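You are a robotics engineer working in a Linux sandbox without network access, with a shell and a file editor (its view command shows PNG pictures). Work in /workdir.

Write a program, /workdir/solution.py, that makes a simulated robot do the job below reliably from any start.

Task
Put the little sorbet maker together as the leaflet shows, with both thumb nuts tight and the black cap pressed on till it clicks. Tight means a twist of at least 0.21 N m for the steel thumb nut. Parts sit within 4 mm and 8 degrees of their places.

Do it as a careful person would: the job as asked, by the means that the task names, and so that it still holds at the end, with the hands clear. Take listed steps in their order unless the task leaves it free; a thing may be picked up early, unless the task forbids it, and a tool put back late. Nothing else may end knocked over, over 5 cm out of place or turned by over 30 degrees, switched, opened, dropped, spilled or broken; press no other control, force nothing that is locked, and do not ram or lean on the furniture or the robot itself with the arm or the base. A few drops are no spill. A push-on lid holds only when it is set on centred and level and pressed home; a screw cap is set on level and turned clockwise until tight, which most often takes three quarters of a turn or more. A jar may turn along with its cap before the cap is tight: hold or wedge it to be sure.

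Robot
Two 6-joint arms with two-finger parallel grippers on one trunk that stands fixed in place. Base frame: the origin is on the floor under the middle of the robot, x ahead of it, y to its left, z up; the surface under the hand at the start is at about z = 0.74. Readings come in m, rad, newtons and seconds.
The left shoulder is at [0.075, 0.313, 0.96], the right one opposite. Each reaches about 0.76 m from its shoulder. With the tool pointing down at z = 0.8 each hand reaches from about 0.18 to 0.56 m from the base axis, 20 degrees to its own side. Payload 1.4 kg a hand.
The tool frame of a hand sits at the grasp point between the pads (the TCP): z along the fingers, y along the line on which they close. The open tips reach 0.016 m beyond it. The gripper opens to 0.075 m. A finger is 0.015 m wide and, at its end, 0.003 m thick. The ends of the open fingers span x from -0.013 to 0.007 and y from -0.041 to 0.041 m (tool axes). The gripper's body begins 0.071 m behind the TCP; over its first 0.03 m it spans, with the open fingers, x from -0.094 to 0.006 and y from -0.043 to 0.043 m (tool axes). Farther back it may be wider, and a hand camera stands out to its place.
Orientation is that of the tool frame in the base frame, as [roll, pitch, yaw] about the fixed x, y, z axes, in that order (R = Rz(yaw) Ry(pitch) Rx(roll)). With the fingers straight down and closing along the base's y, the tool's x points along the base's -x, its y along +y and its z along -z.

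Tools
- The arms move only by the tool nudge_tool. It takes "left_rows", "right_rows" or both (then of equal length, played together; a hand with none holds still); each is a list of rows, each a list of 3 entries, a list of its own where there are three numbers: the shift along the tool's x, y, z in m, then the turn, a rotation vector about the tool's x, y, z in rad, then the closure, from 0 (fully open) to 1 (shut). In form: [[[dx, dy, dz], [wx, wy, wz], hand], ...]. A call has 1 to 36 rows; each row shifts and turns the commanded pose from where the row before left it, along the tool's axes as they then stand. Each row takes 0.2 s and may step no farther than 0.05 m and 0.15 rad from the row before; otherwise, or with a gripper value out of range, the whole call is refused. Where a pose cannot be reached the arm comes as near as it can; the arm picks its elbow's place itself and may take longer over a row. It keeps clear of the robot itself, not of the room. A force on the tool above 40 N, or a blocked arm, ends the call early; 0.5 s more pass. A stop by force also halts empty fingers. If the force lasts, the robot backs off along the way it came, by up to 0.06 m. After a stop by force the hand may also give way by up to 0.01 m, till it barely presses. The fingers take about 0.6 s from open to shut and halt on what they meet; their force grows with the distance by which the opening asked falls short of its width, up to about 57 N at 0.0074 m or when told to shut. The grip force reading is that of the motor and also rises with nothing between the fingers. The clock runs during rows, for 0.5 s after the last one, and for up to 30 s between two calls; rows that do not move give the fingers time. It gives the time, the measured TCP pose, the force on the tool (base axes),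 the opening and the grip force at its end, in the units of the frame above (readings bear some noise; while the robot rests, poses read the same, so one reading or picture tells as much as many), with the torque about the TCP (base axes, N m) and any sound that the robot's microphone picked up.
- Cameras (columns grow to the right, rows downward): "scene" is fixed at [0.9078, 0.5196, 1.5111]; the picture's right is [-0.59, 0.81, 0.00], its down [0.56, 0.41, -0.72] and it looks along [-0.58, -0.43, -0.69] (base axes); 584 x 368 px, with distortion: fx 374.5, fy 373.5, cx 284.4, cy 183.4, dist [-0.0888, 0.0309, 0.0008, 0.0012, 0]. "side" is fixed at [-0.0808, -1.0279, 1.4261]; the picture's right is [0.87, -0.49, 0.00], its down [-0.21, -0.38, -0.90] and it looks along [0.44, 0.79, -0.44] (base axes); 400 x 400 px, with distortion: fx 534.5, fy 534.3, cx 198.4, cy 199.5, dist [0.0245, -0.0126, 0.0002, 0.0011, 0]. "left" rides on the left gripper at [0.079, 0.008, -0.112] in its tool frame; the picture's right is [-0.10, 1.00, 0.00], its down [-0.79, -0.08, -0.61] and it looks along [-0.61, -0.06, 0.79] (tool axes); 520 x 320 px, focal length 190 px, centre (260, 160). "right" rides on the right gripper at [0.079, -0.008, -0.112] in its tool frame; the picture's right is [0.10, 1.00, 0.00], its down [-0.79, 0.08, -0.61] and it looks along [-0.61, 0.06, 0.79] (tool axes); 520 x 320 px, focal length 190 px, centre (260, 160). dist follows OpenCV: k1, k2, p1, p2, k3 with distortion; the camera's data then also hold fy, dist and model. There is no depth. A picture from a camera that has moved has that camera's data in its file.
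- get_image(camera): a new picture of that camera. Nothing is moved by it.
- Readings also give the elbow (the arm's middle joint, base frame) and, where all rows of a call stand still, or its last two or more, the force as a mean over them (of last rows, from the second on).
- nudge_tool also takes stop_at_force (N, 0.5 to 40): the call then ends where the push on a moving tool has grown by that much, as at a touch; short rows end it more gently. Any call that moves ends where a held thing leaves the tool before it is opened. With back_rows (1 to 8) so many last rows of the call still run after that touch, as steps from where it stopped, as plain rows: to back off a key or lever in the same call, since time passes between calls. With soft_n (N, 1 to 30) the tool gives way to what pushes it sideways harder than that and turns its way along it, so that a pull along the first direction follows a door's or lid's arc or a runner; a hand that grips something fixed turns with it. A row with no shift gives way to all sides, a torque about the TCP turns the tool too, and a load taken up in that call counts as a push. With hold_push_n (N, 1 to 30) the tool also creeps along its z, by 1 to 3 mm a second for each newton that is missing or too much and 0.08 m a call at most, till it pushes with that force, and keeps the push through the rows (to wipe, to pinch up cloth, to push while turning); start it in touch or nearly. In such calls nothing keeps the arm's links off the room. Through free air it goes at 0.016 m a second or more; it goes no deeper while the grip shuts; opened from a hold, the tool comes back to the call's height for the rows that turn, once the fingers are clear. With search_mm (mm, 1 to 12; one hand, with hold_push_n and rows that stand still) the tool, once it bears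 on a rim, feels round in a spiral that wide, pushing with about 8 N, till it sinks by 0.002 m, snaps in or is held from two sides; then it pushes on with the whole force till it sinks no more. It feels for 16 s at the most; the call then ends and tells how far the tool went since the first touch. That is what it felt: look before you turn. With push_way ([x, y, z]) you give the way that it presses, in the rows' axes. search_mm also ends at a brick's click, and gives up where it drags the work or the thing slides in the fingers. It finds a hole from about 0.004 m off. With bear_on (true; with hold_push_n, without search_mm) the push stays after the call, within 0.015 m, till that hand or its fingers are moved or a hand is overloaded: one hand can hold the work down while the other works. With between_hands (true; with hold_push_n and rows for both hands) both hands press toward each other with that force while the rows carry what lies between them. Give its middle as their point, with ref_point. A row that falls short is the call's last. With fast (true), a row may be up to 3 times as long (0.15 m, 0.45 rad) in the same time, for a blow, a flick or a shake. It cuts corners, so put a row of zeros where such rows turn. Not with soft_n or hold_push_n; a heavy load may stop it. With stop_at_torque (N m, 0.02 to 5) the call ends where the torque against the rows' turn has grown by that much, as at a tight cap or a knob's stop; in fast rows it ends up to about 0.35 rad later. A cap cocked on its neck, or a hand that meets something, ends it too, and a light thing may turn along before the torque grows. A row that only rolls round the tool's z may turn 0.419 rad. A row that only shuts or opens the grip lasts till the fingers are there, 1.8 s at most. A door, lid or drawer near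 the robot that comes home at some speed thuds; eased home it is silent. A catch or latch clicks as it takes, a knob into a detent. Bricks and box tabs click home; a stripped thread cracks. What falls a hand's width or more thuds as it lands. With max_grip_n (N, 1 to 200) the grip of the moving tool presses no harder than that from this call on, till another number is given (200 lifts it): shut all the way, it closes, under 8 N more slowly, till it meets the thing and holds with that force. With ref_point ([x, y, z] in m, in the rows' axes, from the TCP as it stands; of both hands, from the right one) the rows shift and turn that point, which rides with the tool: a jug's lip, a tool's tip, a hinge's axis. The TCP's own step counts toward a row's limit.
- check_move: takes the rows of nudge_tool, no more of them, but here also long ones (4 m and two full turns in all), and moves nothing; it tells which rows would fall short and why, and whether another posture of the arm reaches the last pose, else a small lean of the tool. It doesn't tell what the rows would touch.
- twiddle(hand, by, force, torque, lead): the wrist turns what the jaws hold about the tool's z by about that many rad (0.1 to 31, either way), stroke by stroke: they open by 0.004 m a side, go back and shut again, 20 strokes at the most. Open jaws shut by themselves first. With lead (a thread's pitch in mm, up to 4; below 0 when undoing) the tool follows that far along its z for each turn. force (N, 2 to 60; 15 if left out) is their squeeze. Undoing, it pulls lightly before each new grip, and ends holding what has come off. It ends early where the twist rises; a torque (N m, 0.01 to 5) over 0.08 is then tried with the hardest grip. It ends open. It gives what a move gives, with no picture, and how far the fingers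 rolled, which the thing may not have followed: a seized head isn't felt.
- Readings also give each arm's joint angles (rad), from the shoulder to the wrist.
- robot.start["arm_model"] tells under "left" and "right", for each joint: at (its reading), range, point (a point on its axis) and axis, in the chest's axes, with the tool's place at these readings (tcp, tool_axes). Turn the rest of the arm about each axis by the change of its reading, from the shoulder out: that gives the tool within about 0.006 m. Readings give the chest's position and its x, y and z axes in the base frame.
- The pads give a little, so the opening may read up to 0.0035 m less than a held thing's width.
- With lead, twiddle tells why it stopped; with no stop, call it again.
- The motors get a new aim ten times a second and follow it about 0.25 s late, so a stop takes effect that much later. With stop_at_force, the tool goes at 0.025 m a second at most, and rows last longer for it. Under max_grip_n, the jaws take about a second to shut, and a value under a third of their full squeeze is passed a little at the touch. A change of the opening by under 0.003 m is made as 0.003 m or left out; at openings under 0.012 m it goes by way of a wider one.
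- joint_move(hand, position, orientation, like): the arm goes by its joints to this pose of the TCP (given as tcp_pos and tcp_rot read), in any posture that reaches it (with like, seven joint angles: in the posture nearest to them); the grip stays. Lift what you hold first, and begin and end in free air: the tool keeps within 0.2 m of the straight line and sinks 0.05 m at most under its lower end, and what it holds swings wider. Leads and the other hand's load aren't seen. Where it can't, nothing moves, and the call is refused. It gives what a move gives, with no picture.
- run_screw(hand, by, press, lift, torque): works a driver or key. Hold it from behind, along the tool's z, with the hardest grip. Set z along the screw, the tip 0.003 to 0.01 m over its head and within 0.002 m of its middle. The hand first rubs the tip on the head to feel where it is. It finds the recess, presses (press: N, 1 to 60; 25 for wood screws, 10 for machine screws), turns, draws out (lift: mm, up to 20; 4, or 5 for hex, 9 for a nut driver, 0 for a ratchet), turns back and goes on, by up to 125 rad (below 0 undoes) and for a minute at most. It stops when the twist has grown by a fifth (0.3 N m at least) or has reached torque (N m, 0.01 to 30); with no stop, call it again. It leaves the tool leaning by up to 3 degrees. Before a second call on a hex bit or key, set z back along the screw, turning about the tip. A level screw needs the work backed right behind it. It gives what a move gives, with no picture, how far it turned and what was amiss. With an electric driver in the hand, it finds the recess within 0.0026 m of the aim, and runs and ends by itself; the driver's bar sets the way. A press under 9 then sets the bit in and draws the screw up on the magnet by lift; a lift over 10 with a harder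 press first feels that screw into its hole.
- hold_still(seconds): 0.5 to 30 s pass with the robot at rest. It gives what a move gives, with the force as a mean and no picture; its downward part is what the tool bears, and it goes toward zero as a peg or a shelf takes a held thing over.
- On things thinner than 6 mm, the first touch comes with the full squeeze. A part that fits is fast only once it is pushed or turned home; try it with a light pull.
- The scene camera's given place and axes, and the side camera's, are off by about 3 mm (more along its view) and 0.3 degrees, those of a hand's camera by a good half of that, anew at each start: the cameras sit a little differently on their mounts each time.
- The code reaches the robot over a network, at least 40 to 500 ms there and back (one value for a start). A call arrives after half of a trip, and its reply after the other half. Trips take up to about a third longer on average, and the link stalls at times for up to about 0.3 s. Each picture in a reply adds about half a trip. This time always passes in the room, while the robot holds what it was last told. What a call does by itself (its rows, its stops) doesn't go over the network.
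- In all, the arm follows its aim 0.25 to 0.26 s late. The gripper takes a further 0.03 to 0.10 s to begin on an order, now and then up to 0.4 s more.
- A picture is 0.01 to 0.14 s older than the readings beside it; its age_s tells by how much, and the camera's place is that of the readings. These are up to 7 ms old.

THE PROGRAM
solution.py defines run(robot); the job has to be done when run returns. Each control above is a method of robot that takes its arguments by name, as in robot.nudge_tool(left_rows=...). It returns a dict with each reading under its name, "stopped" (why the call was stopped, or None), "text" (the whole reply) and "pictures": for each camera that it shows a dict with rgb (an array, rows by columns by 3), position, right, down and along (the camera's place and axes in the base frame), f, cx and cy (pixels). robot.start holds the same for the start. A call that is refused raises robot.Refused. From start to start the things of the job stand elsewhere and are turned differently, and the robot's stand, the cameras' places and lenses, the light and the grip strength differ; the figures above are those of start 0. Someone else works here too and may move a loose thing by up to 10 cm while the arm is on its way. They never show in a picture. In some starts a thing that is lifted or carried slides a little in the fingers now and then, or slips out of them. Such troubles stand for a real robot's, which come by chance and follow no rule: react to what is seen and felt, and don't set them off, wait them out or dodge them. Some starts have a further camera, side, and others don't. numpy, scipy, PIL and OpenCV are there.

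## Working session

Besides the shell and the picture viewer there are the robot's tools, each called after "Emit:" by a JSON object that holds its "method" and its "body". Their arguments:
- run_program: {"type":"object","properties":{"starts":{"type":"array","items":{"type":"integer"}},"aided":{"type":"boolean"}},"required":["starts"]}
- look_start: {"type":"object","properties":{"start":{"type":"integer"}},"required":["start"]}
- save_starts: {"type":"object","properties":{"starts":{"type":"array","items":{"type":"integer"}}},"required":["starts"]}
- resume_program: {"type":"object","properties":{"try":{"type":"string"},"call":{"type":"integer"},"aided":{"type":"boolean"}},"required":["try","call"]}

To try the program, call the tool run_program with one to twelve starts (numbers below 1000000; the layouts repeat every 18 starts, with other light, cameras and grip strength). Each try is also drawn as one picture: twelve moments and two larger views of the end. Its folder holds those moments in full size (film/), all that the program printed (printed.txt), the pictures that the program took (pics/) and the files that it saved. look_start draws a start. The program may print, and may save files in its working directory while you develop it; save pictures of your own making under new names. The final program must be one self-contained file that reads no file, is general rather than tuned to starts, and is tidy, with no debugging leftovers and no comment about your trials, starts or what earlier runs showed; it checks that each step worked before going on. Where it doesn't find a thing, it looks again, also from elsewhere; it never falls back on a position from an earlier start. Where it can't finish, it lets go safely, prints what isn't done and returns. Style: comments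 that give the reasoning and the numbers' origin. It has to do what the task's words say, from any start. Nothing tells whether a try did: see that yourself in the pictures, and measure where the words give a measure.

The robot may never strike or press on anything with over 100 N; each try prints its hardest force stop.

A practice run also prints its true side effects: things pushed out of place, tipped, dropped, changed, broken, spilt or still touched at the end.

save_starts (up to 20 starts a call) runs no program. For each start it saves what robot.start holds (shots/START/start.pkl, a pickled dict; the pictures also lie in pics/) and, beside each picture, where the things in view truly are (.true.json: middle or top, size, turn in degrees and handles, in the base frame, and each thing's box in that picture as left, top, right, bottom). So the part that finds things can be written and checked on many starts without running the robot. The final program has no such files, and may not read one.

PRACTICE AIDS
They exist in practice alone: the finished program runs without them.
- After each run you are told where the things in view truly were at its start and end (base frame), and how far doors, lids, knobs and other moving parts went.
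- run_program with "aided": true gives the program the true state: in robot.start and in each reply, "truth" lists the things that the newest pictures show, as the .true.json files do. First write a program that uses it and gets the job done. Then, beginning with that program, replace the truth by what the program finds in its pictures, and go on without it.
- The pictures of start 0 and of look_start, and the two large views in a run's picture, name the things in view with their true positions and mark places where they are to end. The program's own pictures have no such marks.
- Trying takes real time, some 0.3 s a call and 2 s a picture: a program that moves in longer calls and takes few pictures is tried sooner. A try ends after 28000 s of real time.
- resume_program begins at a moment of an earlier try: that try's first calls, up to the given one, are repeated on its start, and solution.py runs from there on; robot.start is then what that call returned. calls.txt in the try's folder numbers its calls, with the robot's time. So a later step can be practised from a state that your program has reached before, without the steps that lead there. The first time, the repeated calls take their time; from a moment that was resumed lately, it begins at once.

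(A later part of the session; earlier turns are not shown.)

```bash
cd /workdir && cat src/f_parts.py src/g_fit.py src/h_find.py
```

```text
# ----------------------------------------------------------------------------
# The parts, measured (mm) by fitting these shapes to close pictures of them.
# Each has its origin under its axis and z up, as it is to sit in the end.
# ----------------------------------------------------------------------------
TABLE = 0.74
STUD_X, STUD_TOP = 98, 197


def pail_shape():
    pail = Shape("pail", 2.5, folds=2)
    pail.turned([(0, 0), (71, 0), (83, 141), (74, 141), (63, 14), (0, 14)], smooth=[4])
    for radius, z in ((73, 16), (74, 31), (80.5, 106), (81.5, 120)):     # the two hoops
        pail.circle(radius, z)
    pail.turned([(51, 14), (51, 30), (43.3, 30), (43.3, 14)], smooth=[0, 3])    # the ring for the can
    for side in (1, -1):
        pail.box(sorted((80 * side, 113 * side)), 28.5, (159, 172))
        pail.box(sorted((80 * side, 88 * side)), 28, (87, 159))
        pail.turned([(4, 172), (4, STUD_TOP - 0.5), (0, STUD_TOP - 0.5)], at=(STUD_X * side, 0))
    return pail.paint(GREEN, [(x, y, 166) for x in (-106, -87, 87, 106) for y in (-9, 9)])


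def dasher_shape():
    dasher = Shape("dasher", folds=2).turned([(5.8, 12), (5.8, 165), (0, 165)], smooth=[0])
    dasher.box(9, 9, (165, 185)).turned([(3.4, 185), (3.4, 196), (0, 196)])
    dasher.box(72, 6, (0, 12)).box(6, 72, (0, 12)).box(48.6, 5.3, (87, 96)).box(5.3, 48.6, (51, 60))
    for side in (1, -1):
        blade = sorted((24.3 * side, 36.1 * side))
        dasher.box(blade, 6.4, (12, 102)).box(6.4, blade, (12, 66))
    return dasher


def bridge_shape():
    bridge = Shape("bridge", 2, folds=2).box(224, 30, (0, 12))
    for x, radius in ((-STUD_X, 4.9), (0, 7), (STUD_X, 4.9)):
        bridge.circle(radius, 0, (x, 0)).circle(radius, 12, (x, 0))
    return bridge.paint(GREEN, [(x, y, 8) for x in (-80, -55, -25, 25, 55, 80) for y in (-7, 7)])


def crank_shape():
    crank = Shape("crank", 1.2, folds=1).box(24, 24, (0, 18)).box((12, 73.5), 13.7, (11, 17))
    crank.outline(rectangle(10, 10), 0).outline(rectangle(10, 10), 18)
    crank.paint(GREEN, [(-8, 0, 9), (0, 8, 9), (0, -8, 9), (20, 0, 14), (35, 0, 14)])
    crank.paint(RED, [(66, 0, z) for z in (32, 40, 48, 56)])
    return crank.turned([(5.5, 17), (11, 34.5), (11, 57), (6, 66), (0, 66)], at=(66, 0), smooth=[1])


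def bench_shape():
    """The fixed board for the small parts, and what stands round it and must be left alone."""
    bench = Shape("bench", 4, folds=1).box((-160, 30), 250, (0, 8))
    for x, y, top in (((-20, 20), (55, 65), 20), ((-20, 20), (-65, -55), 20), ((-82, -42), (-42, -32), 19)):
        bench.box(x, y, (8, top))
    bench.box((-172, -122), (190, 480), (0, 8)).circle(68, 4, (-27, 256)).edge((67, -270, 0), (67, 150, 0))
    # The other kit's roof, column and small parts, and the other leaflets, which lean toward the robot.
    for x, y, top in (((-97, 43), (186, 326), 36), ((-164, -130), (202, 234), 94), ((-165, -129), (245, 480), 40),
                      ((67, 300), (-750, -272), 268), ((67, 300), (152, 650), 268)):
        bench.slab(x, y, (0, top))
    # Our leaflet leans back.
    bench.block(np.array([(x, y, z) for y in (-272, 152) for x, z in ((67, 0), (255, 268), (300, 268), (300, 0))]) * MM)
    return bench


BENCH, PAIL, DASHER, BRIDGE, CRANK = bench_shape(), pail_shape(), dasher_shape(), bridge_shape(), crank_shape()
BOARD = Shape("board", 2, folds=1).box((-160, 30), 250, (0, 8))
CAN = Shape("can", 2).turned([(0, 0), (42, 0), (42, 135), (40, 135), (40, 4), (0, 4)], smooth=[4])
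LID = Shape("lid").turned([(0, 0), (38.5, 0), (38.5, 7), (46, 7), (46, 10.5), (14, 10.5), (14, 27), (6.7, 27),
                           (6.7, 0)], smooth=[2, 8])
NUT = Shape("nut", 1, folds=6).prism(hexagon(25.5), 7, 18).turned([(4, 0), (9, 0), (9, 7)]).circle(4, 18)
CAP = Shape("cap", 1).turned([(0, 0), (10.8, 0), (10.8, 14.5), (9.3, 17), (5.5, 19.2), (0, 20.2)], smooth=[2, 3, 4])
CAP.paint(BLACK, grid([5, 5, 0], 5) + [0, 0, 10])
TALL = PAIL, CAN, DASHER


def level_axes(step, end=180):
    angle = np.arange(0, end, step) * DEG
    return np.c_[np.cos(angle), np.sin(angle), 0 * angle]


# The can is wider than the gripper opens, so it is taken by its wall. A higher cost marks a less firm hold.
CAN.pinch((41, 0, 124), EX, 2)
DASHER.pinch((0, 0, 154), level_axes(15), 12)
LID.pinch((0, 0, 20), EX, 28)
BRIDGE.pinch((0, 0, 7), EY, 30).pinch((0, 0, 6), EZ, 12, cost=3)
BRIDGE.pinch((0, 0, 10), EY, 30, cost=2).pinch((12, 0, 9), EY, 30, cost=8)
CRANK.pinch((0, 0, 11), EY, 24).pinch((66, 0, 46), level_axes(15), 22, cost=6).pinch((0, 0, 9), EZ, 18, cost=6)
# On the corners that the pictures show of a nut the fingers close to 25 mm and hold flat; on its sides, only to 28.
NUT.pinch((0, 0, 13), EX, 28.9).pinch((0, 0, 13), level_axes(15, 60)[1:], 28.9, cost=3).pinch((0, 0, 9), EX, 28.9, cost=6)
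CAP.pinch((0, 0, 10), EX, 22)

# ----------------------------------------------------------------------------
# Fitting shapes to pictures. Most parts are bright steel that mirrors the room,
# so only edges count, whichever side of them is the lighter.
# ----------------------------------------------------------------------------
def edge_offsets(view, pixels, normals, reach):
    """For each point the likeliest edge across it: its offset (px) and strength (0 to 1)."""
    steps = np.arange(-np.ceil(2.5 * reach + 1.5), np.ceil(2.5 * reach + 1.5) + 0.1, 0.5)
    sideways = np.array([-1.0, 0, 1])[:, None, None, None] * (normals[:, ::-1] * [1, -1])[:, None]
    profile = sample(view.colour, pixels[:, None] + steps[:, None] * normals[:, None] + sideways).mean(0)
    slope, steps = norm(profile[:, 2:] - profile[:, :-2]), steps[2:-2]
    before, middle, after = slope[:, :-2], slope[:, 1:-1], slope[:, 2:]
    strength = middle ** 2 / (middle ** 2 + view.faint ** 2) * ((middle > before) & (middle >= after))
    # A strong edge has a weak halo beside it, which must not be taken for one.
    strength *= np.minimum(1, 2 * middle / (maximum_filter1d(middle, 11, axis=1) + 1e-6)) ** 2
    pick = np.arange(len(pixels)), (strength * np.exp(-0.5 * (steps / reach) ** 2)).argmax(1)
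    fine = 0.25 * (after - before)[pick] / np.maximum((2 * middle - before - after)[pick], 1e-6)
    return steps[pick[1]] + np.clip(fine, -0.25, 0.25), strength[pick]


def edge_equations(views, bodies, others, reach):
    """Normal equations for the poses of the cameras and then of the bodies.

    Each body gets a score (the share of its edges that is seen where it should
    be) and the number of its edge points in sight.
    """
    size = 6 * (len(views) + len(bodies))
    H, g = np.zeros((size, size)), np.zeros(size)
    for i, body in enumerate(bodies, len(views)):
        found = body.seen = 0.0
        for k, view in enumerate(views):
            points, pixels, normals, weights = visible_edges(view, body, [b for b in (*bodies, *others) if b is not body])
            if len(points) == 0:
                continue
            # A view that is only planned has no picture; it is taken to show what it should.
            planned = view.colour is None
            offset, strength = (0 * weights, 0.7) if planned else edge_offsets(view, pixels, normals, reach)
            found += weights @ (strength * np.exp(-0.5 * (offset / 0.7) ** 2))
            body.seen += weights.sum()
            weights = weights * strength / (1 + (offset / reach) ** 2) ** 2 / (0.5 * reach) ** 2
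            by_point = (normals[:, None] @ view.by_point(points))[:, 0]
            J = np.c_[-by_point, -np.cross(points - view.camera[:3, 3], by_point),
                      by_point, np.cross(points - body.position, by_point)]
            index = np.r_[6 * k:6 * k + 6, 6 * i:6 * i + 6]
            H[np.ix_(index, index)] += J.T * weights @ J
            g[index] -= J.T @ (weights * offset)
        body.score = found / (body.seen + 3)
    return H, g


def prior_equations(views, bodies, rests):
    """Normal equations that hold the cameras and the bodies to where they are expected."""
    J, misses = np.eye(6 * (len(views) + len(bodies))), list(rests)
    for i, body in enumerate(bodies, len(views)):
        misses.append(difference(body.pose, body.base.pose @ body.expected if body.base else body.expected))
        if body.base:
            k = len(views) + bodies.index(body.base)
            J[6 * i:6 * i + 6, 6 * k:6 * k + 6] = -carried(body.position - body.base.position)
    weighted = J.T / np.concatenate([item.spread for item in (*views, *bodies)]) ** 2
    return weighted @ J, weighted @ np.concatenate(misses)


def fit(views, bodies, others=(), reaches=(3, 2, 1.5, 1, 1, 0.8), trust=1.0):
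    """Move the bodies till their edges, which count by trust, lie on those in the pictures.

    The cameras may give a little too; returns their poses.
    """
    rests = np.zeros((len(views), 6))
    for reach in reaches:
        (H, g), (stiffness, pull) = edge_equations(views, bodies, others, reach), prior_equations(views, bodies, rests)
        steps = -np.linalg.solve(trust * H + stiffness, trust * g + pull).reshape(-1, 6)
        rests += steps[:len(views)]
        for view, rest in zip(views, rests):
            view.place(view.rest + rest)
        for body, step in zip(bodies, steps[len(views):]):
            body.pose = moved(body.pose, step)
    cameras = [view.camera for view in views]
    for view in views:
        view.place(view.rest)
    return cameras


def edge_field(colour, faint):
    """Edge strength times (cos, sin) of twice the edge normal's angle; clutter averages out in it."""
    gx, gy = (cv2.Sobel(colour, cv2.CV_32F, *order, scale=1 / 8) for order in ((1, 0), (0, 1)))
    xx, yy, xy = (cv2.transform(product, np.ones((1, 3))) for product in (gx * gx, gy * gy, gx * gy))
    return np.dstack([xx - yy, 2 * xy]) / (cv2.dilate(xx + yy, np.ones((3, 3))) + faint ** 2)[..., None]


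def doubled(normals):
    return np.c_[normals[:, 0] ** 2 - normals[:, 1] ** 2, 2 * normals[:, 0] * normals[:, 1]]


def search(views, shape, poses, shifts, others=()):
    """Try each pose with each shift (base axes); returns the best pose and its score."""
    scores = np.zeros((len(poses), len(shifts)))
    for score, pose in zip(scores, poses):
        total = 3.0
        for view in views:
            points, pixels, normals, weights = visible_edges(view, Body(shape, pose), others)
            if len(points) < 5:
                continue
            # Over a small range the outline only moves in the picture, so one map serves all shifts.
            middle = points.mean(0)
            moves = view.project(middle + shifts)[0] - view.project(middle)[0]
            margin = min(int(np.abs(moves).max()) + 2, 60)
            low = np.floor(pixels.min(0)).astype(int)
            template = np.zeros((*(pixels.max(0) - low + 2).astype(int)[::-1], 2), np.float32)
            np.add.at(template, tuple(np.round(pixels - low).astype(int).T[::-1]), weights[:, None] * doubled(normals))
            size = np.array(template.shape[1::-1]) + 2 * margin
            window = cv2.warpAffine(view.field, np.c_[np.eye(2), margin - low], size, flags=cv2.INTER_NEAREST)
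            score += sample(cv2.matchTemplate(window, template, cv2.TM_CCORR), moves + margin)
            total += weights.sum()
        score /= total
    i, k = np.unravel_index(scores.argmax(), scores.shape)
    return shift(shifts[k]) @ poses[i], scores[i, k]


def reconsider(views, body, guesses, others):
    """One of many poses near body's, if the pictures clearly favour it; else None."""
    scores = np.zeros(len(guesses))
    for view in views:
        points, _, normals, weights = visible_edges(view, body, others)
        every = len(points) // 150 + 1
        points, signs = apply(inv(body.pose), points[::every]), (every * weights[:, None] * doubled(normals))[::every]
        for part in np.array_split(np.arange(len(guesses)), len(guesses) // 1000 + 1):
            scores[part] += (sample(view.field, view.project(apply(guesses[part], points))[0]) * signs).sum((1, 2))
    old, new = (Body(body.shape, pose, [0.0012] * 3 + [0.015] * 3) for pose in (body.pose, guesses[scores.argmax()]))
    for each in (old, new):
        fit(views, [each], others, trust=0.2)
    print('  reconsider', fmt(difference(old.pose, body.pose)), round(old.score, 2), fmt(difference(new.pose, body.pose)), round(new.score, 2), round(new.seen))  #dbg
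    return new.pose if new.score > old.score + 0.03 + 0.5 / np.sqrt(new.seen + 1) else None


def slides(shape):
    """Ways in which a part can slide between the pads (tool frame), a millimetre apart."""
    x, z, turn = grid([0.008, 0.008, 0.12 * shape.size], MM).T
    return shift(np.c_[x, 0 * x, z]) @ spin(1, turn / shape.size)


class Plan:
    """The pictures laid over each other on level planes. An edge shows sharply only at its true height."""
    CELL, LAYER = 2 * MM, 3 * MM
    BORDER = 65     # empty cells all round, for shapes that stick out of the plan

    def __init__(self, views, low, high):
        self.views, self.layers = views, {}
        self.low, self.size = np.array(low), np.ceil((np.array(high) - low) / self.CELL).astype(int)

    def layer(self, k):
        """At the height k * LAYER, maps (per cent) of level edges in 4 directions, of upright edges and of the tints.

        An edge that runs square to a map's direction counts below zero in it.
        """
        if k in self.layers:
            return self.layers[k]
        size, corner = self.size, np.r_[self.low, k * self.LAYER]
        total, count = np.zeros((6, *size[::-1]), np.float32), np.zeros(size[::-1], np.float32)
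        for view in self.views:
            away = corner - view.camera[:3, 3]
            x, y = np.meshgrid(*(np.float32(away[i] + self.CELL * np.arange(size[i])) for i in (0, 1)), sparse=True)
            R = view.camera[:3, :3]
            lens = np.array([[view.f, 0, view.centre[0]], [0, view.f, view.centre[1]], [0, 0, 1]])
            warp = lens @ R.T @ np.c_[self.CELL * EX, self.CELL * EY, away]
            colour, tints, clear = (cv2.warpPerspective(image, warp, size, flags=cv2.WARP_INVERSE_MAP | cv2.INTER_LINEAR)
                                    for image in (view.colour, view.tints, view.clear))
            # Steep views from near count most; what lies behind the camera does not count.
            squared, height = x * x + y * y + np.float32(1e-4), float(max(-away[2], 1e-3))
            weight = height / (squared + (height ** 2 + 0.01)) ** 1.5 * (clear > 252)
            weight *= float(R[0, 2]) * x + float(R[1, 2]) * y > 0.03 + height * R[2, 2]
            cos, sin = np.moveaxis(edge_field(colour, view.faint), 2, 0) * weight
            # An upright edge points away from the spot under the camera.
            total[:3] += [cos, sin, ((y * y - x * x) * cos - 2 * x * y * sin) / squared]
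            total[3:] += np.moveaxis(tints, 2, 0) * (weight / 255)
            count += weight
        cos, sin, *others = (cv2.GaussianBlur(100 * t / (count + 3), (0, 0), 0.7) for t in total)
        maps = np.int8(np.round([cos, 0.707 * (cos + sin), sin, 0.707 * (sin - cos), *others]))
        self.layers[k] = np.pad(maps, ((0, 0), (self.BORDER,) * 2, (self.BORDER,) * 2))
        return self.layers[k]

    def scan(self, shape, poses, others, count):
        """Slide the poses (given at x = y = 0) over the plan; returns the likeliest few free places."""
        best, which = np.zeros(self.size[::-1], np.float32), np.zeros(self.size[::-1], int)
        for i, pose in enumerate(poses):
            eye = apply(inv(pose), pose[:3, 3] + [-0.4, 0, 1])
            points, tangents = shape.edges_from(eye)
            keep = ~shape.hides(eye, points)
            points, tangents = points[keep], tangents[keep] @ pose[:3, :3].T
            # Directions 4 to 7 are square to 0 to 3; then come upright edges and the tints.
            steep = np.abs(tangents[:, 2]) > 0.8
            maps = np.where(steep, 8, np.round(np.arctan2(tangents[:, 0], -tangents[:, 1]) / np.pi * 8).astype(int) % 8)
            # Signs of each kind must show, or any straight line on the table would pass for a part.
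            kinds = [(points[own], maps[own], own.mean() ** 0.5)
                     for own in (steep, ~steep & ((maps + 2) % 8 < 4), ~steep & ((maps + 2) % 8 >= 4)) if own.any()]
            kinds += [(spots, np.full(len(spots), 9 + tint), 0.4) for tint, spots in shape.spots.items()]
            score = 0
            for points, maps, weight in kinds:
                picks = np.unique(np.linspace(0, len(points) - 1, 60).astype(int))
                cells = np.round(apply(pose, points[picks]) / [self.CELL, self.CELL, self.LAYER]).astype(int)
                total = np.zeros(self.size[::-1], np.int16)
                for (x, y, k), m in zip(cells + [self.BORDER, self.BORDER, 0], maps[picks]):
                    window = self.layer(k)[m - 4 * (m >= 4), y:y + self.size[1], x:x + self.size[0]]
                    (np.subtract if 4 <= m < 8 else np.add)(total, window, out=total)
                score = score + weight * cv2.log(np.maximum(total, 0) / np.float32(100 * len(picks)) + np.float32(0.03))
            score = np.exp(score / sum(weight for *_, weight in kinds))
            which[score > best] = i
            best = np.maximum(best, score)
        y, x = np.nonzero(best == cv2.dilate(best, np.ones((9, 9))))
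        places = (shift(*(self.low + self.CELL * np.array([x[k], y[k]])), 0) @ poses[which[y[k], x[k]]]
                  for k in np.argsort(-best[y, x])[:500])
        return list(itertools.islice((pose for pose in places if has_room(shape, pose, others)), count))


def has_room(shape, pose, others):
    """Whether a shape's middle keeps out of the other things."""
    core = apply(pose, shape.hull.mean(0)) + grid([4 * MM, 4 * MM, 0], 4 * MM)
    return all(other.shape.distance(apply(inv(other.pose), core)).min() > 1.5 * MM for other in others)


def tinted(views, body):
    """How well the tint that shows least is seen where the body should have it (0 to 1)."""
    shares = [1.0]
    for tint, spots in body.shape.spots.items():
        pixels = [view.project(apply(body.pose, spots))[0] for view in views]
        clear = np.array([sample(view.clear, p) for view, p in zip(views, pixels)]) / 255
        seen = np.array([sample(view.tints, p)[:, tint] for view, p in zip(views, pixels)]) / 255
        shares.append((clear * seen).sum() / (clear.sum() + 0.1))
    return min(shares)


def best_views(views, body, others, count):
    """The views that show most of a body."""
    shown = [visible_edges(view, body, others)[3].sum() for view in views]
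    return [views[k] for k in np.argsort(shown)[::-1][:count] if shown[k] > 3]


def refine(views, shape, pose, others, reach=0.006, turn=0.0):
    """The body that fits best within about reach (m) and turn (rad) of pose."""
    views = best_views(views, Body(shape, pose), others, 7)
    middle = shift(shape.middle)
    turns = grid([turn, turn, turn * (shape.folds > 0)], max(turn, 1e-3))
    poses = [pose @ moved(middle, np.r_[0, 0, 0, t]) @ inv(middle) for t in turns]
    pose, _ = search(views, shape, poses, grid([reach] * 3, max(reach / 8, MM)), others)
    body = Body(shape, pose, [0.004] * 3 + [0.1] * 3)
    fit(views, [body], others)
    return body


# ----------------------------------------------------------------------------
# Finding a part anywhere on the table.
# ----------------------------------------------------------------------------
def resting(shape, step, leans, floors):
    """Poses in all headings (step in degrees), for each lean (pitch, roll) and floor (mm over the table)."""
    poses = []
    for pitch, roll in leans:
        lean = spin(1, pitch * DEG) @ spin(0, roll * DEG)
        lean = shift(-apply(lean, shape.middle)) @ lean
        folds = (shape.folds or 360) if pitch == roll == 0 else 1
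        poses += [upright([0, 0, TABLE + floor * MM - apply(lean, shape.hull)[:, 2].min()], yaw * DEG) @ lean
                  for floor in floors for yaw in np.arange(0, 360 / folds, step)]
    return poses


def likely_poses(shape):
    """The usual poses of a shape, then the rarer ones. Small parts may lie on the board (8 mm) or lean on a rib."""
    if shape is BENCH:
        return [[upright([0, 0, TABLE], yaw * DEG) @ shift(-BOARD.middle * [1, 1, 0]) for yaw in range(-3, 4)]]
    if shape is PAIL:
        return [resting(shape, 3, [(0, 0)], [0])]
    if shape is BRIDGE:
        return [resting(shape, 2, [(0, 0)], [0, 8, 20]) + resting(shape, 2, [(0, 22)], [8]),
                resting(shape, 2, [(0, 22), (3, 0), (0, 90)], [0, 12])]
    if shape is CRANK:
        return [resting(shape, 5, [(8, 0), (16, 0)], [0, 8]) + resting(shape, 5, [(0.1, 0)], [8]), resting(shape, 5, [(0, 88), (0, -88), (-40, 180)], [0, 8])]
    if shape in (NUT, CAP):
        return [resting(shape, 12, [(0, 0)], [0, 8]), resting(shape, 18, [(60, 0), (90, 0), (180, 0)], [-1, 7])]
    # The dasher lies on one or two of its blades; an overturned lid stands on its hub or leans on its rim too.
    fallen = {CAN: [(0, 90), (0, 180)], DASHER: [(roll, 90) for roll in (0, 35, 45, 55, 90, -35, -45, -55)],
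              LID: [(0, 180), (0, 153)]}[shape]
    return [resting(shape, 6, [(0, 0)], [0]), resting(shape, 3, fallen, [0, 4])]


def merit(views, body, others):
    """How well a fitted body explains the pictures; one that floats or is sunk in the table is no find."""
    floor = apply(body.pose, body.shape.hull)[:, 2].min() - TABLE
    if body.shape in (BENCH, PAIL, CAN, LID, DASHER):
        floor /= 5      # these are found before the table's height is known well
    highest = 0.022 if body.shape in (BRIDGE, CRANK) else 0.011
    misplaced = max(-0.003 - floor, floor - highest, 0) / 0.004
    tint = tinted(best_views(views, body, others, 7), body)
    return body.score * min(1, 0.3 + tint) * np.exp(-misplaced ** 2)


# The merit that is midway between what a shape gets on its own part and on anything else on the table.
# A find that is less than DOUBT above it is not yet taken for granted.
SURE = {BENCH: 0.48, PAIL: 0.5, CAN: 0.46, DASHER: 0.5, LID: 0.65, BRIDGE: 0.68, CRANK: 0.55, NUT: 0.61, CAP: 0.58}
DOUBT = 0.04


def turned_over(views, shape, place, others):
    """The likeliest few poses of a small part near a place, of all the ways in which it can lie or lean there."""
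    leans = [(tip, 0) for tip in range(0, 181, 30)] + [(0, tip) for tip in (30, 60, 90, 120)] * (shape is NUT)
    poses = shift(*apply(place, shape.middle)[:2], 0) @ resting(shape, 20, leans, [4])
    views, shifts = best_views(views, Body(shape, place), others, 6), grid([0.012, 0.012, 0.007], MM)
    found = sorted((search(views, shape, [pose], shifts, others) for pose in poses), key=lambda each: -each[1])
    return [pose for pose, _ in found[:4]]


def either_way(views, body, others):
    """The body's pose or that turned end for end, whichever fits better; round parts look much alike both ways."""
    middle = shift(body.shape.middle)
    bodies = [refine(views, body.shape, pose, others, 0.008, 0.15)
              for pose in (body.pose, body.pose @ middle @ spin(0, np.pi) @ inv(middle))]
    return max(bodies, key=lambda each: each.score).pose


def find(plan, shape, others):
    """The body of this shape that the plan's pictures show best, with its merit as its score."""
    def tried(pose, turn=0.0):
        body = refine(plan.views, shape, pose, others, turn=turn)
        body.score = merit(plan.views, body, others) * has_room(shape, body.pose, others)
        return body

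    def candidates():
        """Batches of bodies, from the usual and cheap to try to the rare and costly."""
        places = []
        for poses in likely_poses(shape):
            places.append(plan.scan(BOARD if shape is BENCH else shape, poses, others, 2 if shape is PAIL else 6))
            found = sorted(map(tried, places[-1]), key=lambda body: -body.score)
            yield found
            if shape not in (BENCH, PAIL):
                yield [tried(body.pose, 0.2) for body in found[:2]]
        # The plan shows well where a small part lies, but not how.
        middles = []
        for place in itertools.chain(*zip(*places)) if shape in (NUT, CAP) else ():
            if all(norm(apply(place, shape.middle) - old) > 0.008 for old in middles):
                middles.append(apply(place, shape.middle))
                yield map(tried, turned_over(plan.views, shape, place, others))

    best = Body(shape, shift(0, 0, -1))
    for found in candidates():
        best = max([best, *found], key=lambda body: body.score)
        if best.score > SURE[shape] + DOUBT:
            break
    return best
```

```bash
cd /workdir && cat src/h_plan.py src/i_grasp.py
```

```text
# ----------------------------------------------------------------------------
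# Keeping clear of things. The arm is a set of balls: rows of x, y, z, radius.
# ----------------------------------------------------------------------------
FAR = 0.04          # clearance beyond this is not told apart
# The trunk's beam, its mast and the two arms' feet, as check_move shows them, with 8 mm to spare.
TRUNK = Shape("trunk").slab((-300, 158), (-545, 545), (0, 860)).slab((-200, -10), (-85, 85), (0, 2000))
for _y in (-300, 300):
    TRUNK.slab((0, 116), (_y - 56, _y + 56), (800, 1008))
WRIST_MOTOR = np.outer([0.035, 0.064], EZ)     # the motor of the wrist's yaw stands out along its axis
OTHER_ARM_GAP = 0.04    # the robot stops an arm that comes this near the other


def hand_balls(opening):
    """The fingers as points, then the gripper's body, its motor and the camera on its rod (tool frame)."""
    balls = []
    for z in np.r_[16, 11, 6, 0, -7:-70:-10.3] * MM:
        x0, x1, thick = (np.interp(-z, -FINGER[:, 0], FINGER[:, k]) for k in (1, 2, 3))
        # Far from the tips an error in the hand's lean tells more, so they get some room.
        balls += [[x, side * (opening / 2 + y), z, max(-0.06 * z, 0)] for side in (1, -1) for y in (0, thick)
                  for x in np.linspace(x0, x1, 2 + int((x1 - x0) / 0.016))]
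    balls += [[x, y, -0.087, 0.023] for x in np.linspace(-0.078, -0.006, 4) for y in (-0.028, 0, 0.028)]
    balls += [[-0.044, 0, z, 0.038] for z in (-0.115, -0.14, -0.166)]
    balls += [[x, 0, -0.125, 0.014] for x in (0, 0.02, 0.04, 0.06)] + [[0.084, 0, -0.12, 0.026]]
    return np.array(balls)


def link_centres(frames, first, count):
    """Points along the link that starts at a joint."""
    share = np.linspace(0, 1, count)[:, None]
    return frames[..., first, None, :3, 3] * (1 - share) + frames[..., first + 1, None, :3, 3] * share


def arm_balls(frames, hand):
    """Centres and radii of the hand's balls and then of the wrist's, the forearm's and the upper arm's."""
    links = [apply(frames[..., 4, :, :], WRIST_MOTOR), link_centres(frames, 3, 3), link_centres(frames, 2, 8),
             link_centres(frames, 1, 8)]
    return np.concatenate([apply(frames[..., 6, :, :], hand[:, :3])] + links, -2), np.r_[hand[:, 3], [0.042] * 21]


def gap_to(bodies, centres, radii, table=True):
    """The least gap between balls (..., n, 3) and bodies or the table."""
    gaps = np.minimum(centres[..., 2] - TABLE * table - radii, FAR)
    reach = np.broadcast_to(radii, gaps.shape)
    for body in bodies:
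        back = inv(body.pose)
        own = (centres.reshape(-1, 3) @ back[:3, :3].T + back[:3, 3]).reshape(centres.shape)
        near = np.maximum(body.shape.low - own, own - body.shape.high).max(-1) < reach + FAR
        if near.any():
            gaps[near] = np.minimum(gaps[near], body.shape.distance(own[near]) - reach[near])
    return gaps.min(-1)


class Room:
    """The space that one arm has, among some bodies and the other arm in some postures."""

    def __init__(self, arm, bodies, opening, carried=None, other=None):
        self.arm, self.bodies = arm, bodies
        self.hand = hand_balls(opening)
        if carried is not None:
            self.hand = np.vstack([np.c_[carried, np.zeros(len(carried))], self.hand])
        self.other = other

    def gap(self, q):
        """Clearance (m) of each posture in q; below zero where it collides."""
        q = np.atleast_2d(q)
        if len(q) == 0:
            return np.zeros(0)
        centres, radii = arm_balls(self.arm.true_frames(q, 0.0), self.hand)
        gaps = gap_to(self.bodies, centres[:, :-8], (radii + 0.005 * (radii > 0.01))[:-8])
        # The robot judges its own body by its readings; it keeps the camera farther off than the hand, the wrist less far.
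        centres = arm_balls(joint_frames(self.arm.side, q), self.hand)[0]
        spare = np.r_[np.zeros(len(self.hand) - 1), 0.007, [-0.008] * 13]
        gaps = np.minimum(gaps, gap_to([Body(TRUNK, np.eye(4))], centres[:, :-8], radii[:-8] + spare))
        # Only the hand's outlying parts can meet the own arm.
        tips = np.linalg.norm(self.hand[:, :3] - [-0.044, 0, -0.166], axis=1) > 0.11
        some = np.flatnonzero(tips)[::-3]
        own = norm(centres[:, some, None] - centres[:, None, -16:]) - radii[some, None] - radii[-16:]
        gaps = np.minimum(gaps, own.min((1, 2)))
        if self.other is not None:
            some = np.flatnonzero((radii > 0.01) | (np.arange(len(radii)) % 8 == 0))
            low, high = centres.min((0, 1)) - 0.15, centres.max((0, 1)) + 0.15
            for centre, radius in zip(*self.other):
                if np.all((centre > low) & (centre < high)):
                    apart = (norm(centres[:, some] - centre) - radii[some]).min(1) - radius
                    gaps = np.minimum(gaps, apart - OTHER_ARM_GAP + 0.005)
        return gaps

    def route(self, start, goal, rng, wanted=0.018):
        """Joint corners of a clear way, by two random trees grown toward each other."""
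        ends = np.array([start, goal])
        end_gaps = self.gap(ends)

        def clear(a, b):
            # Near a tight start or goal the way may be as tight as they are.
            path = np.linspace(a, b, 2 + int(np.abs(b - a).max() / 0.025))
            needed = (end_gaps - 0.002 + 0.03 * np.abs(path[:, None] - ends).max(2)).min(1)
            return np.all(self.gap(path) >= np.minimum(needed, wanted))

        if clear(start, goal):
            return [goal]
        trees = [[[start]], [[goal]]]   # each node is kept as the way that leads to it
        for attempt in range(1500):
            mine, theirs = trees[attempt % 2], trees[1 - attempt % 2]
            sample_q = np.clip(start + rng.random() * (goal - start) + rng.normal(0, 0.45, 6), Q_MIN + 0.1, Q_MAX - 0.1)
            way = min(mine, key=lambda w: norm(w[-1] - sample_q))
            q = way[-1] + (sample_q - way[-1]) * min(1, rng.uniform(0.15, 0.7) / norm(sample_q - way[-1]))
            if not clear(way[-1], q):
                continue
            mine.append(way + [q])
            rest = min(theirs, key=lambda w: norm(w[-1] - q))
            if clear(q, rest[-1]):
                corners = mine[-1] + rest[::-1] if attempt % 2 == 0 else rest + mine[-1][::-1]
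                short = [0]
                while short[-1] < len(corners) - 1:
                    short.append(next(k for k in range(len(corners) - 1, short[-1], -1)
                                      if k == short[-1] + 1 or clear(corners[short[-1]], corners[k])))
                return [corners[k] for k in short[1:]]
        raise Trouble("no clear way was found")


# ----------------------------------------------------------------------------
# Choosing how to take a part, so that the same hold also lets it be set down.
# ----------------------------------------------------------------------------
# The fingers open by this much more than the part is wide; in tight places by less, at a cost.
SLACK = 0.016
SLACKS = ((SLACK, 0.0), (0.009, 2.0))
LIFT = 0.036    # lifts the fingertips, which reach 16 mm beyond the TCP, 20 mm clear
FLAT = 60 * DEG
ON_FLATS = 26.5 * MM    # a nut is 25 mm wide over its flats and 29 mm over its corners
HARDEST_PRESS = 44      # N; the arm's own flex takes a sixth of it, so the tool stays under the robot's stop at 40 N
# The robot counts itself blocked, and stops pushing, once a joint rests farther than this from its command (rad).
MOST_LAG = np.array([0.18, 0.18, 0.18, 0.27, 0.27, 0.27])


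def symmetries(shape):
    return spin(2, np.arange(shape.folds or 24) * 2 * np.pi / (shape.folds or 24))


@functools.cache
def holds(shape):
    """For each pinch: its width, the hand's poses in the part's frame, and their costs."""
    found = []
    for centre, axis, width, cost in shape.pinches:
        across = EZ if abs(axis[2]) < 0.5 else EX
        frames = [make_pose(centre, np.c_[np.cross(y, across), y, across]) for y in (axis, -axis)]
        # The finger narrows to its tip, so the deeper the part sits the better; its middle is at x = -1 mm.
        leans, depths = (a.ravel() for a in np.meshgrid(np.arange(0, 360, 6) * DEG, np.arange(1, 14, 3) * MM))
        hands = np.concatenate([frame @ spin(1, leans) @ shift(np.c_[0 * depths + MM, 0 * depths, -depths])
                                for frame in frames])
        costs = cost + np.tile(depths / 0.008, 2) ** 2
        # Nothing but the pads may touch the part; inside the can they do so with their edges.
        balls, aloft = hand_balls(width + (SLACK if shape is CAN else 0.006)), shift(0, 0, 1)
        free = gap_to([Body(shape, aloft)], apply(aloft @ hands, balls[:, :3]), balls[:, 3]) > 0.002
        found.append((width, hands[free], costs[free]))
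    return found


def open_side(body):
    """The side from which fingers get at a part: from above, but at the can through its mouth."""
    return body.pose[:3, 2] if body.shape is CAN else EZ


def way_in(body, hands):
    """The direction from which open fingers come: as near to the open side as it can be along the pads."""
    y, side = hands[..., :3, 1], open_side(body)
    return unit(side - y * (y @ side)[..., None])


def stance_cost(room, hands, lifts, leeway=0.0):
    """How awkward it is to have the hand at each pose, and lifted from it by each of lifts; inf if it cannot be."""
    costs = np.where((hands[:, 2, 2] < -0.1) & (np.abs(hands[:, 2, 1]) < 0.6), 3 * hands[:, 2, 1] ** 2, np.inf)
    postures = []
    for lift in [np.zeros((len(hands), 3)), *lifts]:
        fine = np.flatnonzero(np.isfinite(costs))
        q = np.zeros((len(hands), 6))
        if len(fine):
            q[fine] = room.arm.solve(shift(np.broadcast_to(lift, (len(hands), 3))[fine]) @ hands[fine])
        spare = joint_room(q)
        costs += np.where(spare > 0.05, (0.1 / np.maximum(spare, 0.05)) ** 2, np.inf) / (1 + len(lifts))
        postures.append(q)
    for q, least in zip(postures, [1.5 * MM] + [4 * MM] * len(lifts)):
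        fine = np.flatnonzero(np.isfinite(costs))
        for part in np.array_split(fine, len(fine) // 300 + 1) if len(fine) else ():
            gaps = room.gap(q[part]) + leeway
            costs[part] += np.where(gaps > least, (2 * least / np.maximum(gaps, least)) ** 2, np.inf)
    return costs


@dataclasses.dataclass
class Move:
    """One way to carry a part."""
    cost: float = np.inf
    arm: Arm = None
    body: Body = None
    width: float = 0.0          # of the part between the fingers
    opening: float = 0.0
    hand: np.ndarray = None     # the hand's pose in the part's frame
    goal: np.ndarray = None     # the pose that the part is to have
    sweep: float = 0.0          # for a nut, how far the hand can turn round it, half of that to either side
    force: float = 0.0          # for the cap, the hardest press that the arm can keep up


def hover_height(body, hands):
    """How far to draw the hand back till its fingers are 20 mm clear of the part."""
    side = open_side(body)
    return np.maximum((apply(body.pose, body.shape.hull) @ side).max() - hands[..., :3, 3] @ side, 0) + LIFT


def setting_costs(room, hands, goals, rise):
    """For each hand and goal, the cost of bringing the part there from rise (m) above."""
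    return stance_cost(room, (goals @ hands[:, None]).reshape(-1, 4, 4), [rise * EZ]).reshape(len(hands), -1)


def plan_move(arms, room_for, body, pinches, lift, goals, rise, leeway):
    """The least awkward move that takes body by one of the pinches, lifts it by lift (m) and brings it to a goal.

    Where it takes the part, the arm may use up leeway (m) of the room that it usually keeps.
    """
    best, turns = Move(), symmetries(body.shape)
    for (slack, tight), (width, hands, costs), arm in itertools.product(SLACKS, pinches, arms):
        hands, costs = hands[costs + tight < best.cost], costs[costs + tight < best.cost] + tight
        if len(hands) == 0:
            continue
        room = room_for(arm, width + slack, without=[body])
        taking = (body.pose @ turns @ hands[:, None]).reshape(-1, 4, 4)
        lifts = [way_in(body, taking) * hover_height(body, taking)[:, None]] + ([lift * EZ] if lift > LIFT else [])
        taking = stance_cost(room, taking, lifts, leeway).reshape(len(hands), -1)
        fine = costs + taking.min(1) < best.cost
        if not fine.any():
            continue
        hands, costs, taking = hands[fine], costs[fine], taking[fine]
        setting = setting_costs(room, hands, goals, rise)
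        costs = costs + taking.min(1) + setting.min(1)
        k = costs.argmin()
        if costs[k] < best.cost:
            turn = turns[taking[k].argmin()]
            best = Move(costs[k], arm, body, width, width + slack, turn @ hands[k], goals[setting[k].argmin()] @ inv(turn))
    return best


def stroke_within(sweep):
    """A stroke of whole flats brings the fingers back on flats; a loose nut also turns along by its corners."""
    return sweep // FLAT * FLAT or sweep


def plan_strokes(arms, room_for, nut, seat):
    """The best hold in which to run a nut down to its seat; short strokes cost more, as more of them are needed."""
    best, (width, hands, costs), step = Move(), holds(NUT)[0], 10 * DEG
    goals, opening = seat @ spin(2, np.arange(36) * step), width + SLACK
    # Fingers that lie nearly level would rub on the bridge.
    costs = costs + (np.arccos(-hands[:, 2, 2]) / (58 * DEG)) ** 4
    for arm in arms:
        low, high = (setting_costs(room_for(arm, opening, without=[nut]), hands, goals, rise) for rise in (0.009, 0.05))
        for steps in (4, 5, 7, 8, 9, 13, 19):
            first = steps // 2
            total = np.mean([np.roll(low, k - first, 1) for k in range(steps + 1)], 0) + 0.2 * high
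            total += costs[:, None] + 9 * FLAT / stroke_within(steps * step) + 10 / steps
            k, middle = np.unravel_index(total.argmin(), total.shape)
            if total[k, middle] < best.cost:
                goal = goals[middle] @ spin(2, (first - steps / 2) * step)
                hand = spin(2, heading(goal) - heading(nut.pose)) @ hands[k]
                best = Move(total[k, middle], arm, nut, width, opening, hand, sweep=steps * step)
    return best


def fingertip(hands):
    """The lower edge of the shut fingers' end (tool frame)."""
    return np.multiply.outer(np.where(hands[..., 2, 0] > 0, FINGER[0, 1], FINGER[0, 2]), EX) + FINGER[0, 0] * EZ


def plan_press(arms, room_for, cap):
    """The best way to press on the cap with shut fingers; straight down, as a slanting push cocks it on its pin.

    The soft joints need a command far beyond the touch, so the posture should give them short levers.
    """
    best, top = Move(), apply(cap.pose, CAP.high * EZ)
    leans = np.array([spin(2, yaw * DEG) @ spin(1, np.pi - pitch * DEG)
                      for yaw in range(-90, 91, 10) for pitch in range(-12, 61, 4)])
    for arm in arms:
        # Friction makes the fingertip come down about a millimetre farther out than it is sent.
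        aim = top + 1.2 * MM * unit((SHOULDER[arm.side] - top) * [1, 1, 0])
        hands = shift(aim + 2 * MM * EZ) @ leans @ shift(-fingertip(leans))
        costs = stance_cost(room_for(arm, 0.0, without=[cap]), hands, [(LIFT + 0.008) * EZ])
        for hand, cost in zip(hands[np.isfinite(costs)], costs[np.isfinite(costs)]):
            # The share of each joint's greatest lag that one newton takes.
            shares = np.abs(jacobian(arm.true_frames(arm.solve(hand), 0.0), top)[2]) / STIFFNESS / MOST_LAG
            cost += ((HARDEST_PRESS * shares) ** 4).sum()
            if cost < best.cost:
                best = Move(cost, arm, cap, hand=inv(cap.pose) @ hand, force=min(1 / shares.max(), HARDEST_PRESS))
    return best


def standing(shape):
    """How a shape leans when it stands on the table; the crank's arm sinks till its end touches."""
    return spin(1, (9 if shape is CRANK else 0) * DEG)


def free_spots(shape, lean, bench, others):
    """Lists of poses in which shape can be set down with this lean, one for each of a few handy spots."""
    def beside_board(points):
        return BOARD.distance(apply(inv(bench.pose), points).reshape(-1, 3) * [1, 1, 0] + BOARD.middle * EZ)

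    # The table's near edge is 0.265 m before the bench's origin, and its right edge 0.7 m beside it.
    # With its middle 45 mm from them, only the bridge can stick out, and it cannot tip.
    corner = np.maximum(bench.position[:2] - [0.22, 0.655], [0.19, -1])
    places = grid([0.1, 0.45, 0], 0.02) + [corner[0] + 0.1, 0, 0]
    places = places[places[:, 1] > corner[1]]
    handy = norm(np.c_[places[:, 0] - 0.34, 0.5 * (np.abs(places[:, 1]) - 0.15)])
    lean = shift(-apply(lean, shape.middle)) @ lean
    spare = 0.01 * (shape in TALL)      # a tall part must not come to stand on an edge, even if it has slid
    turns = shift(0, 0, TABLE - apply(lean, shape.hull)[:, 2].min()) @ symmetries(CAN) @ lean
    skin, taken, others = shape.skin(), [], [other for other in others if other is not bench]
    for place in places[np.argsort(handy)]:
        if all(norm(place - old) > 0.06 for old in taken):
            # It has to stand wholly on the board or wholly off it.
            on_board = beside_board(place)[0] <= 0
            poses = shift(place + on_board * BOARD.high * EZ) @ turns
            points = apply(poses, skin)
            edge = beside_board(points).reshape(len(poses), -1)
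            free = ((edge <= 0) if on_board else (edge > 0.01 + spare)).all(1)
            free &= gap_to(others, points, 0.0, table=False) > 0.015 + spare
            # Seen from 31 mm over the board, only what stands on it or round it comes nearer than 30 mm.
            points[..., 2] = TABLE + 0.039
            free &= gap_to([bench], points, 0.0, table=False) > 0.03
            if free.mean() >= 0.1:
                taken.append(place)
                yield poses[free]
```

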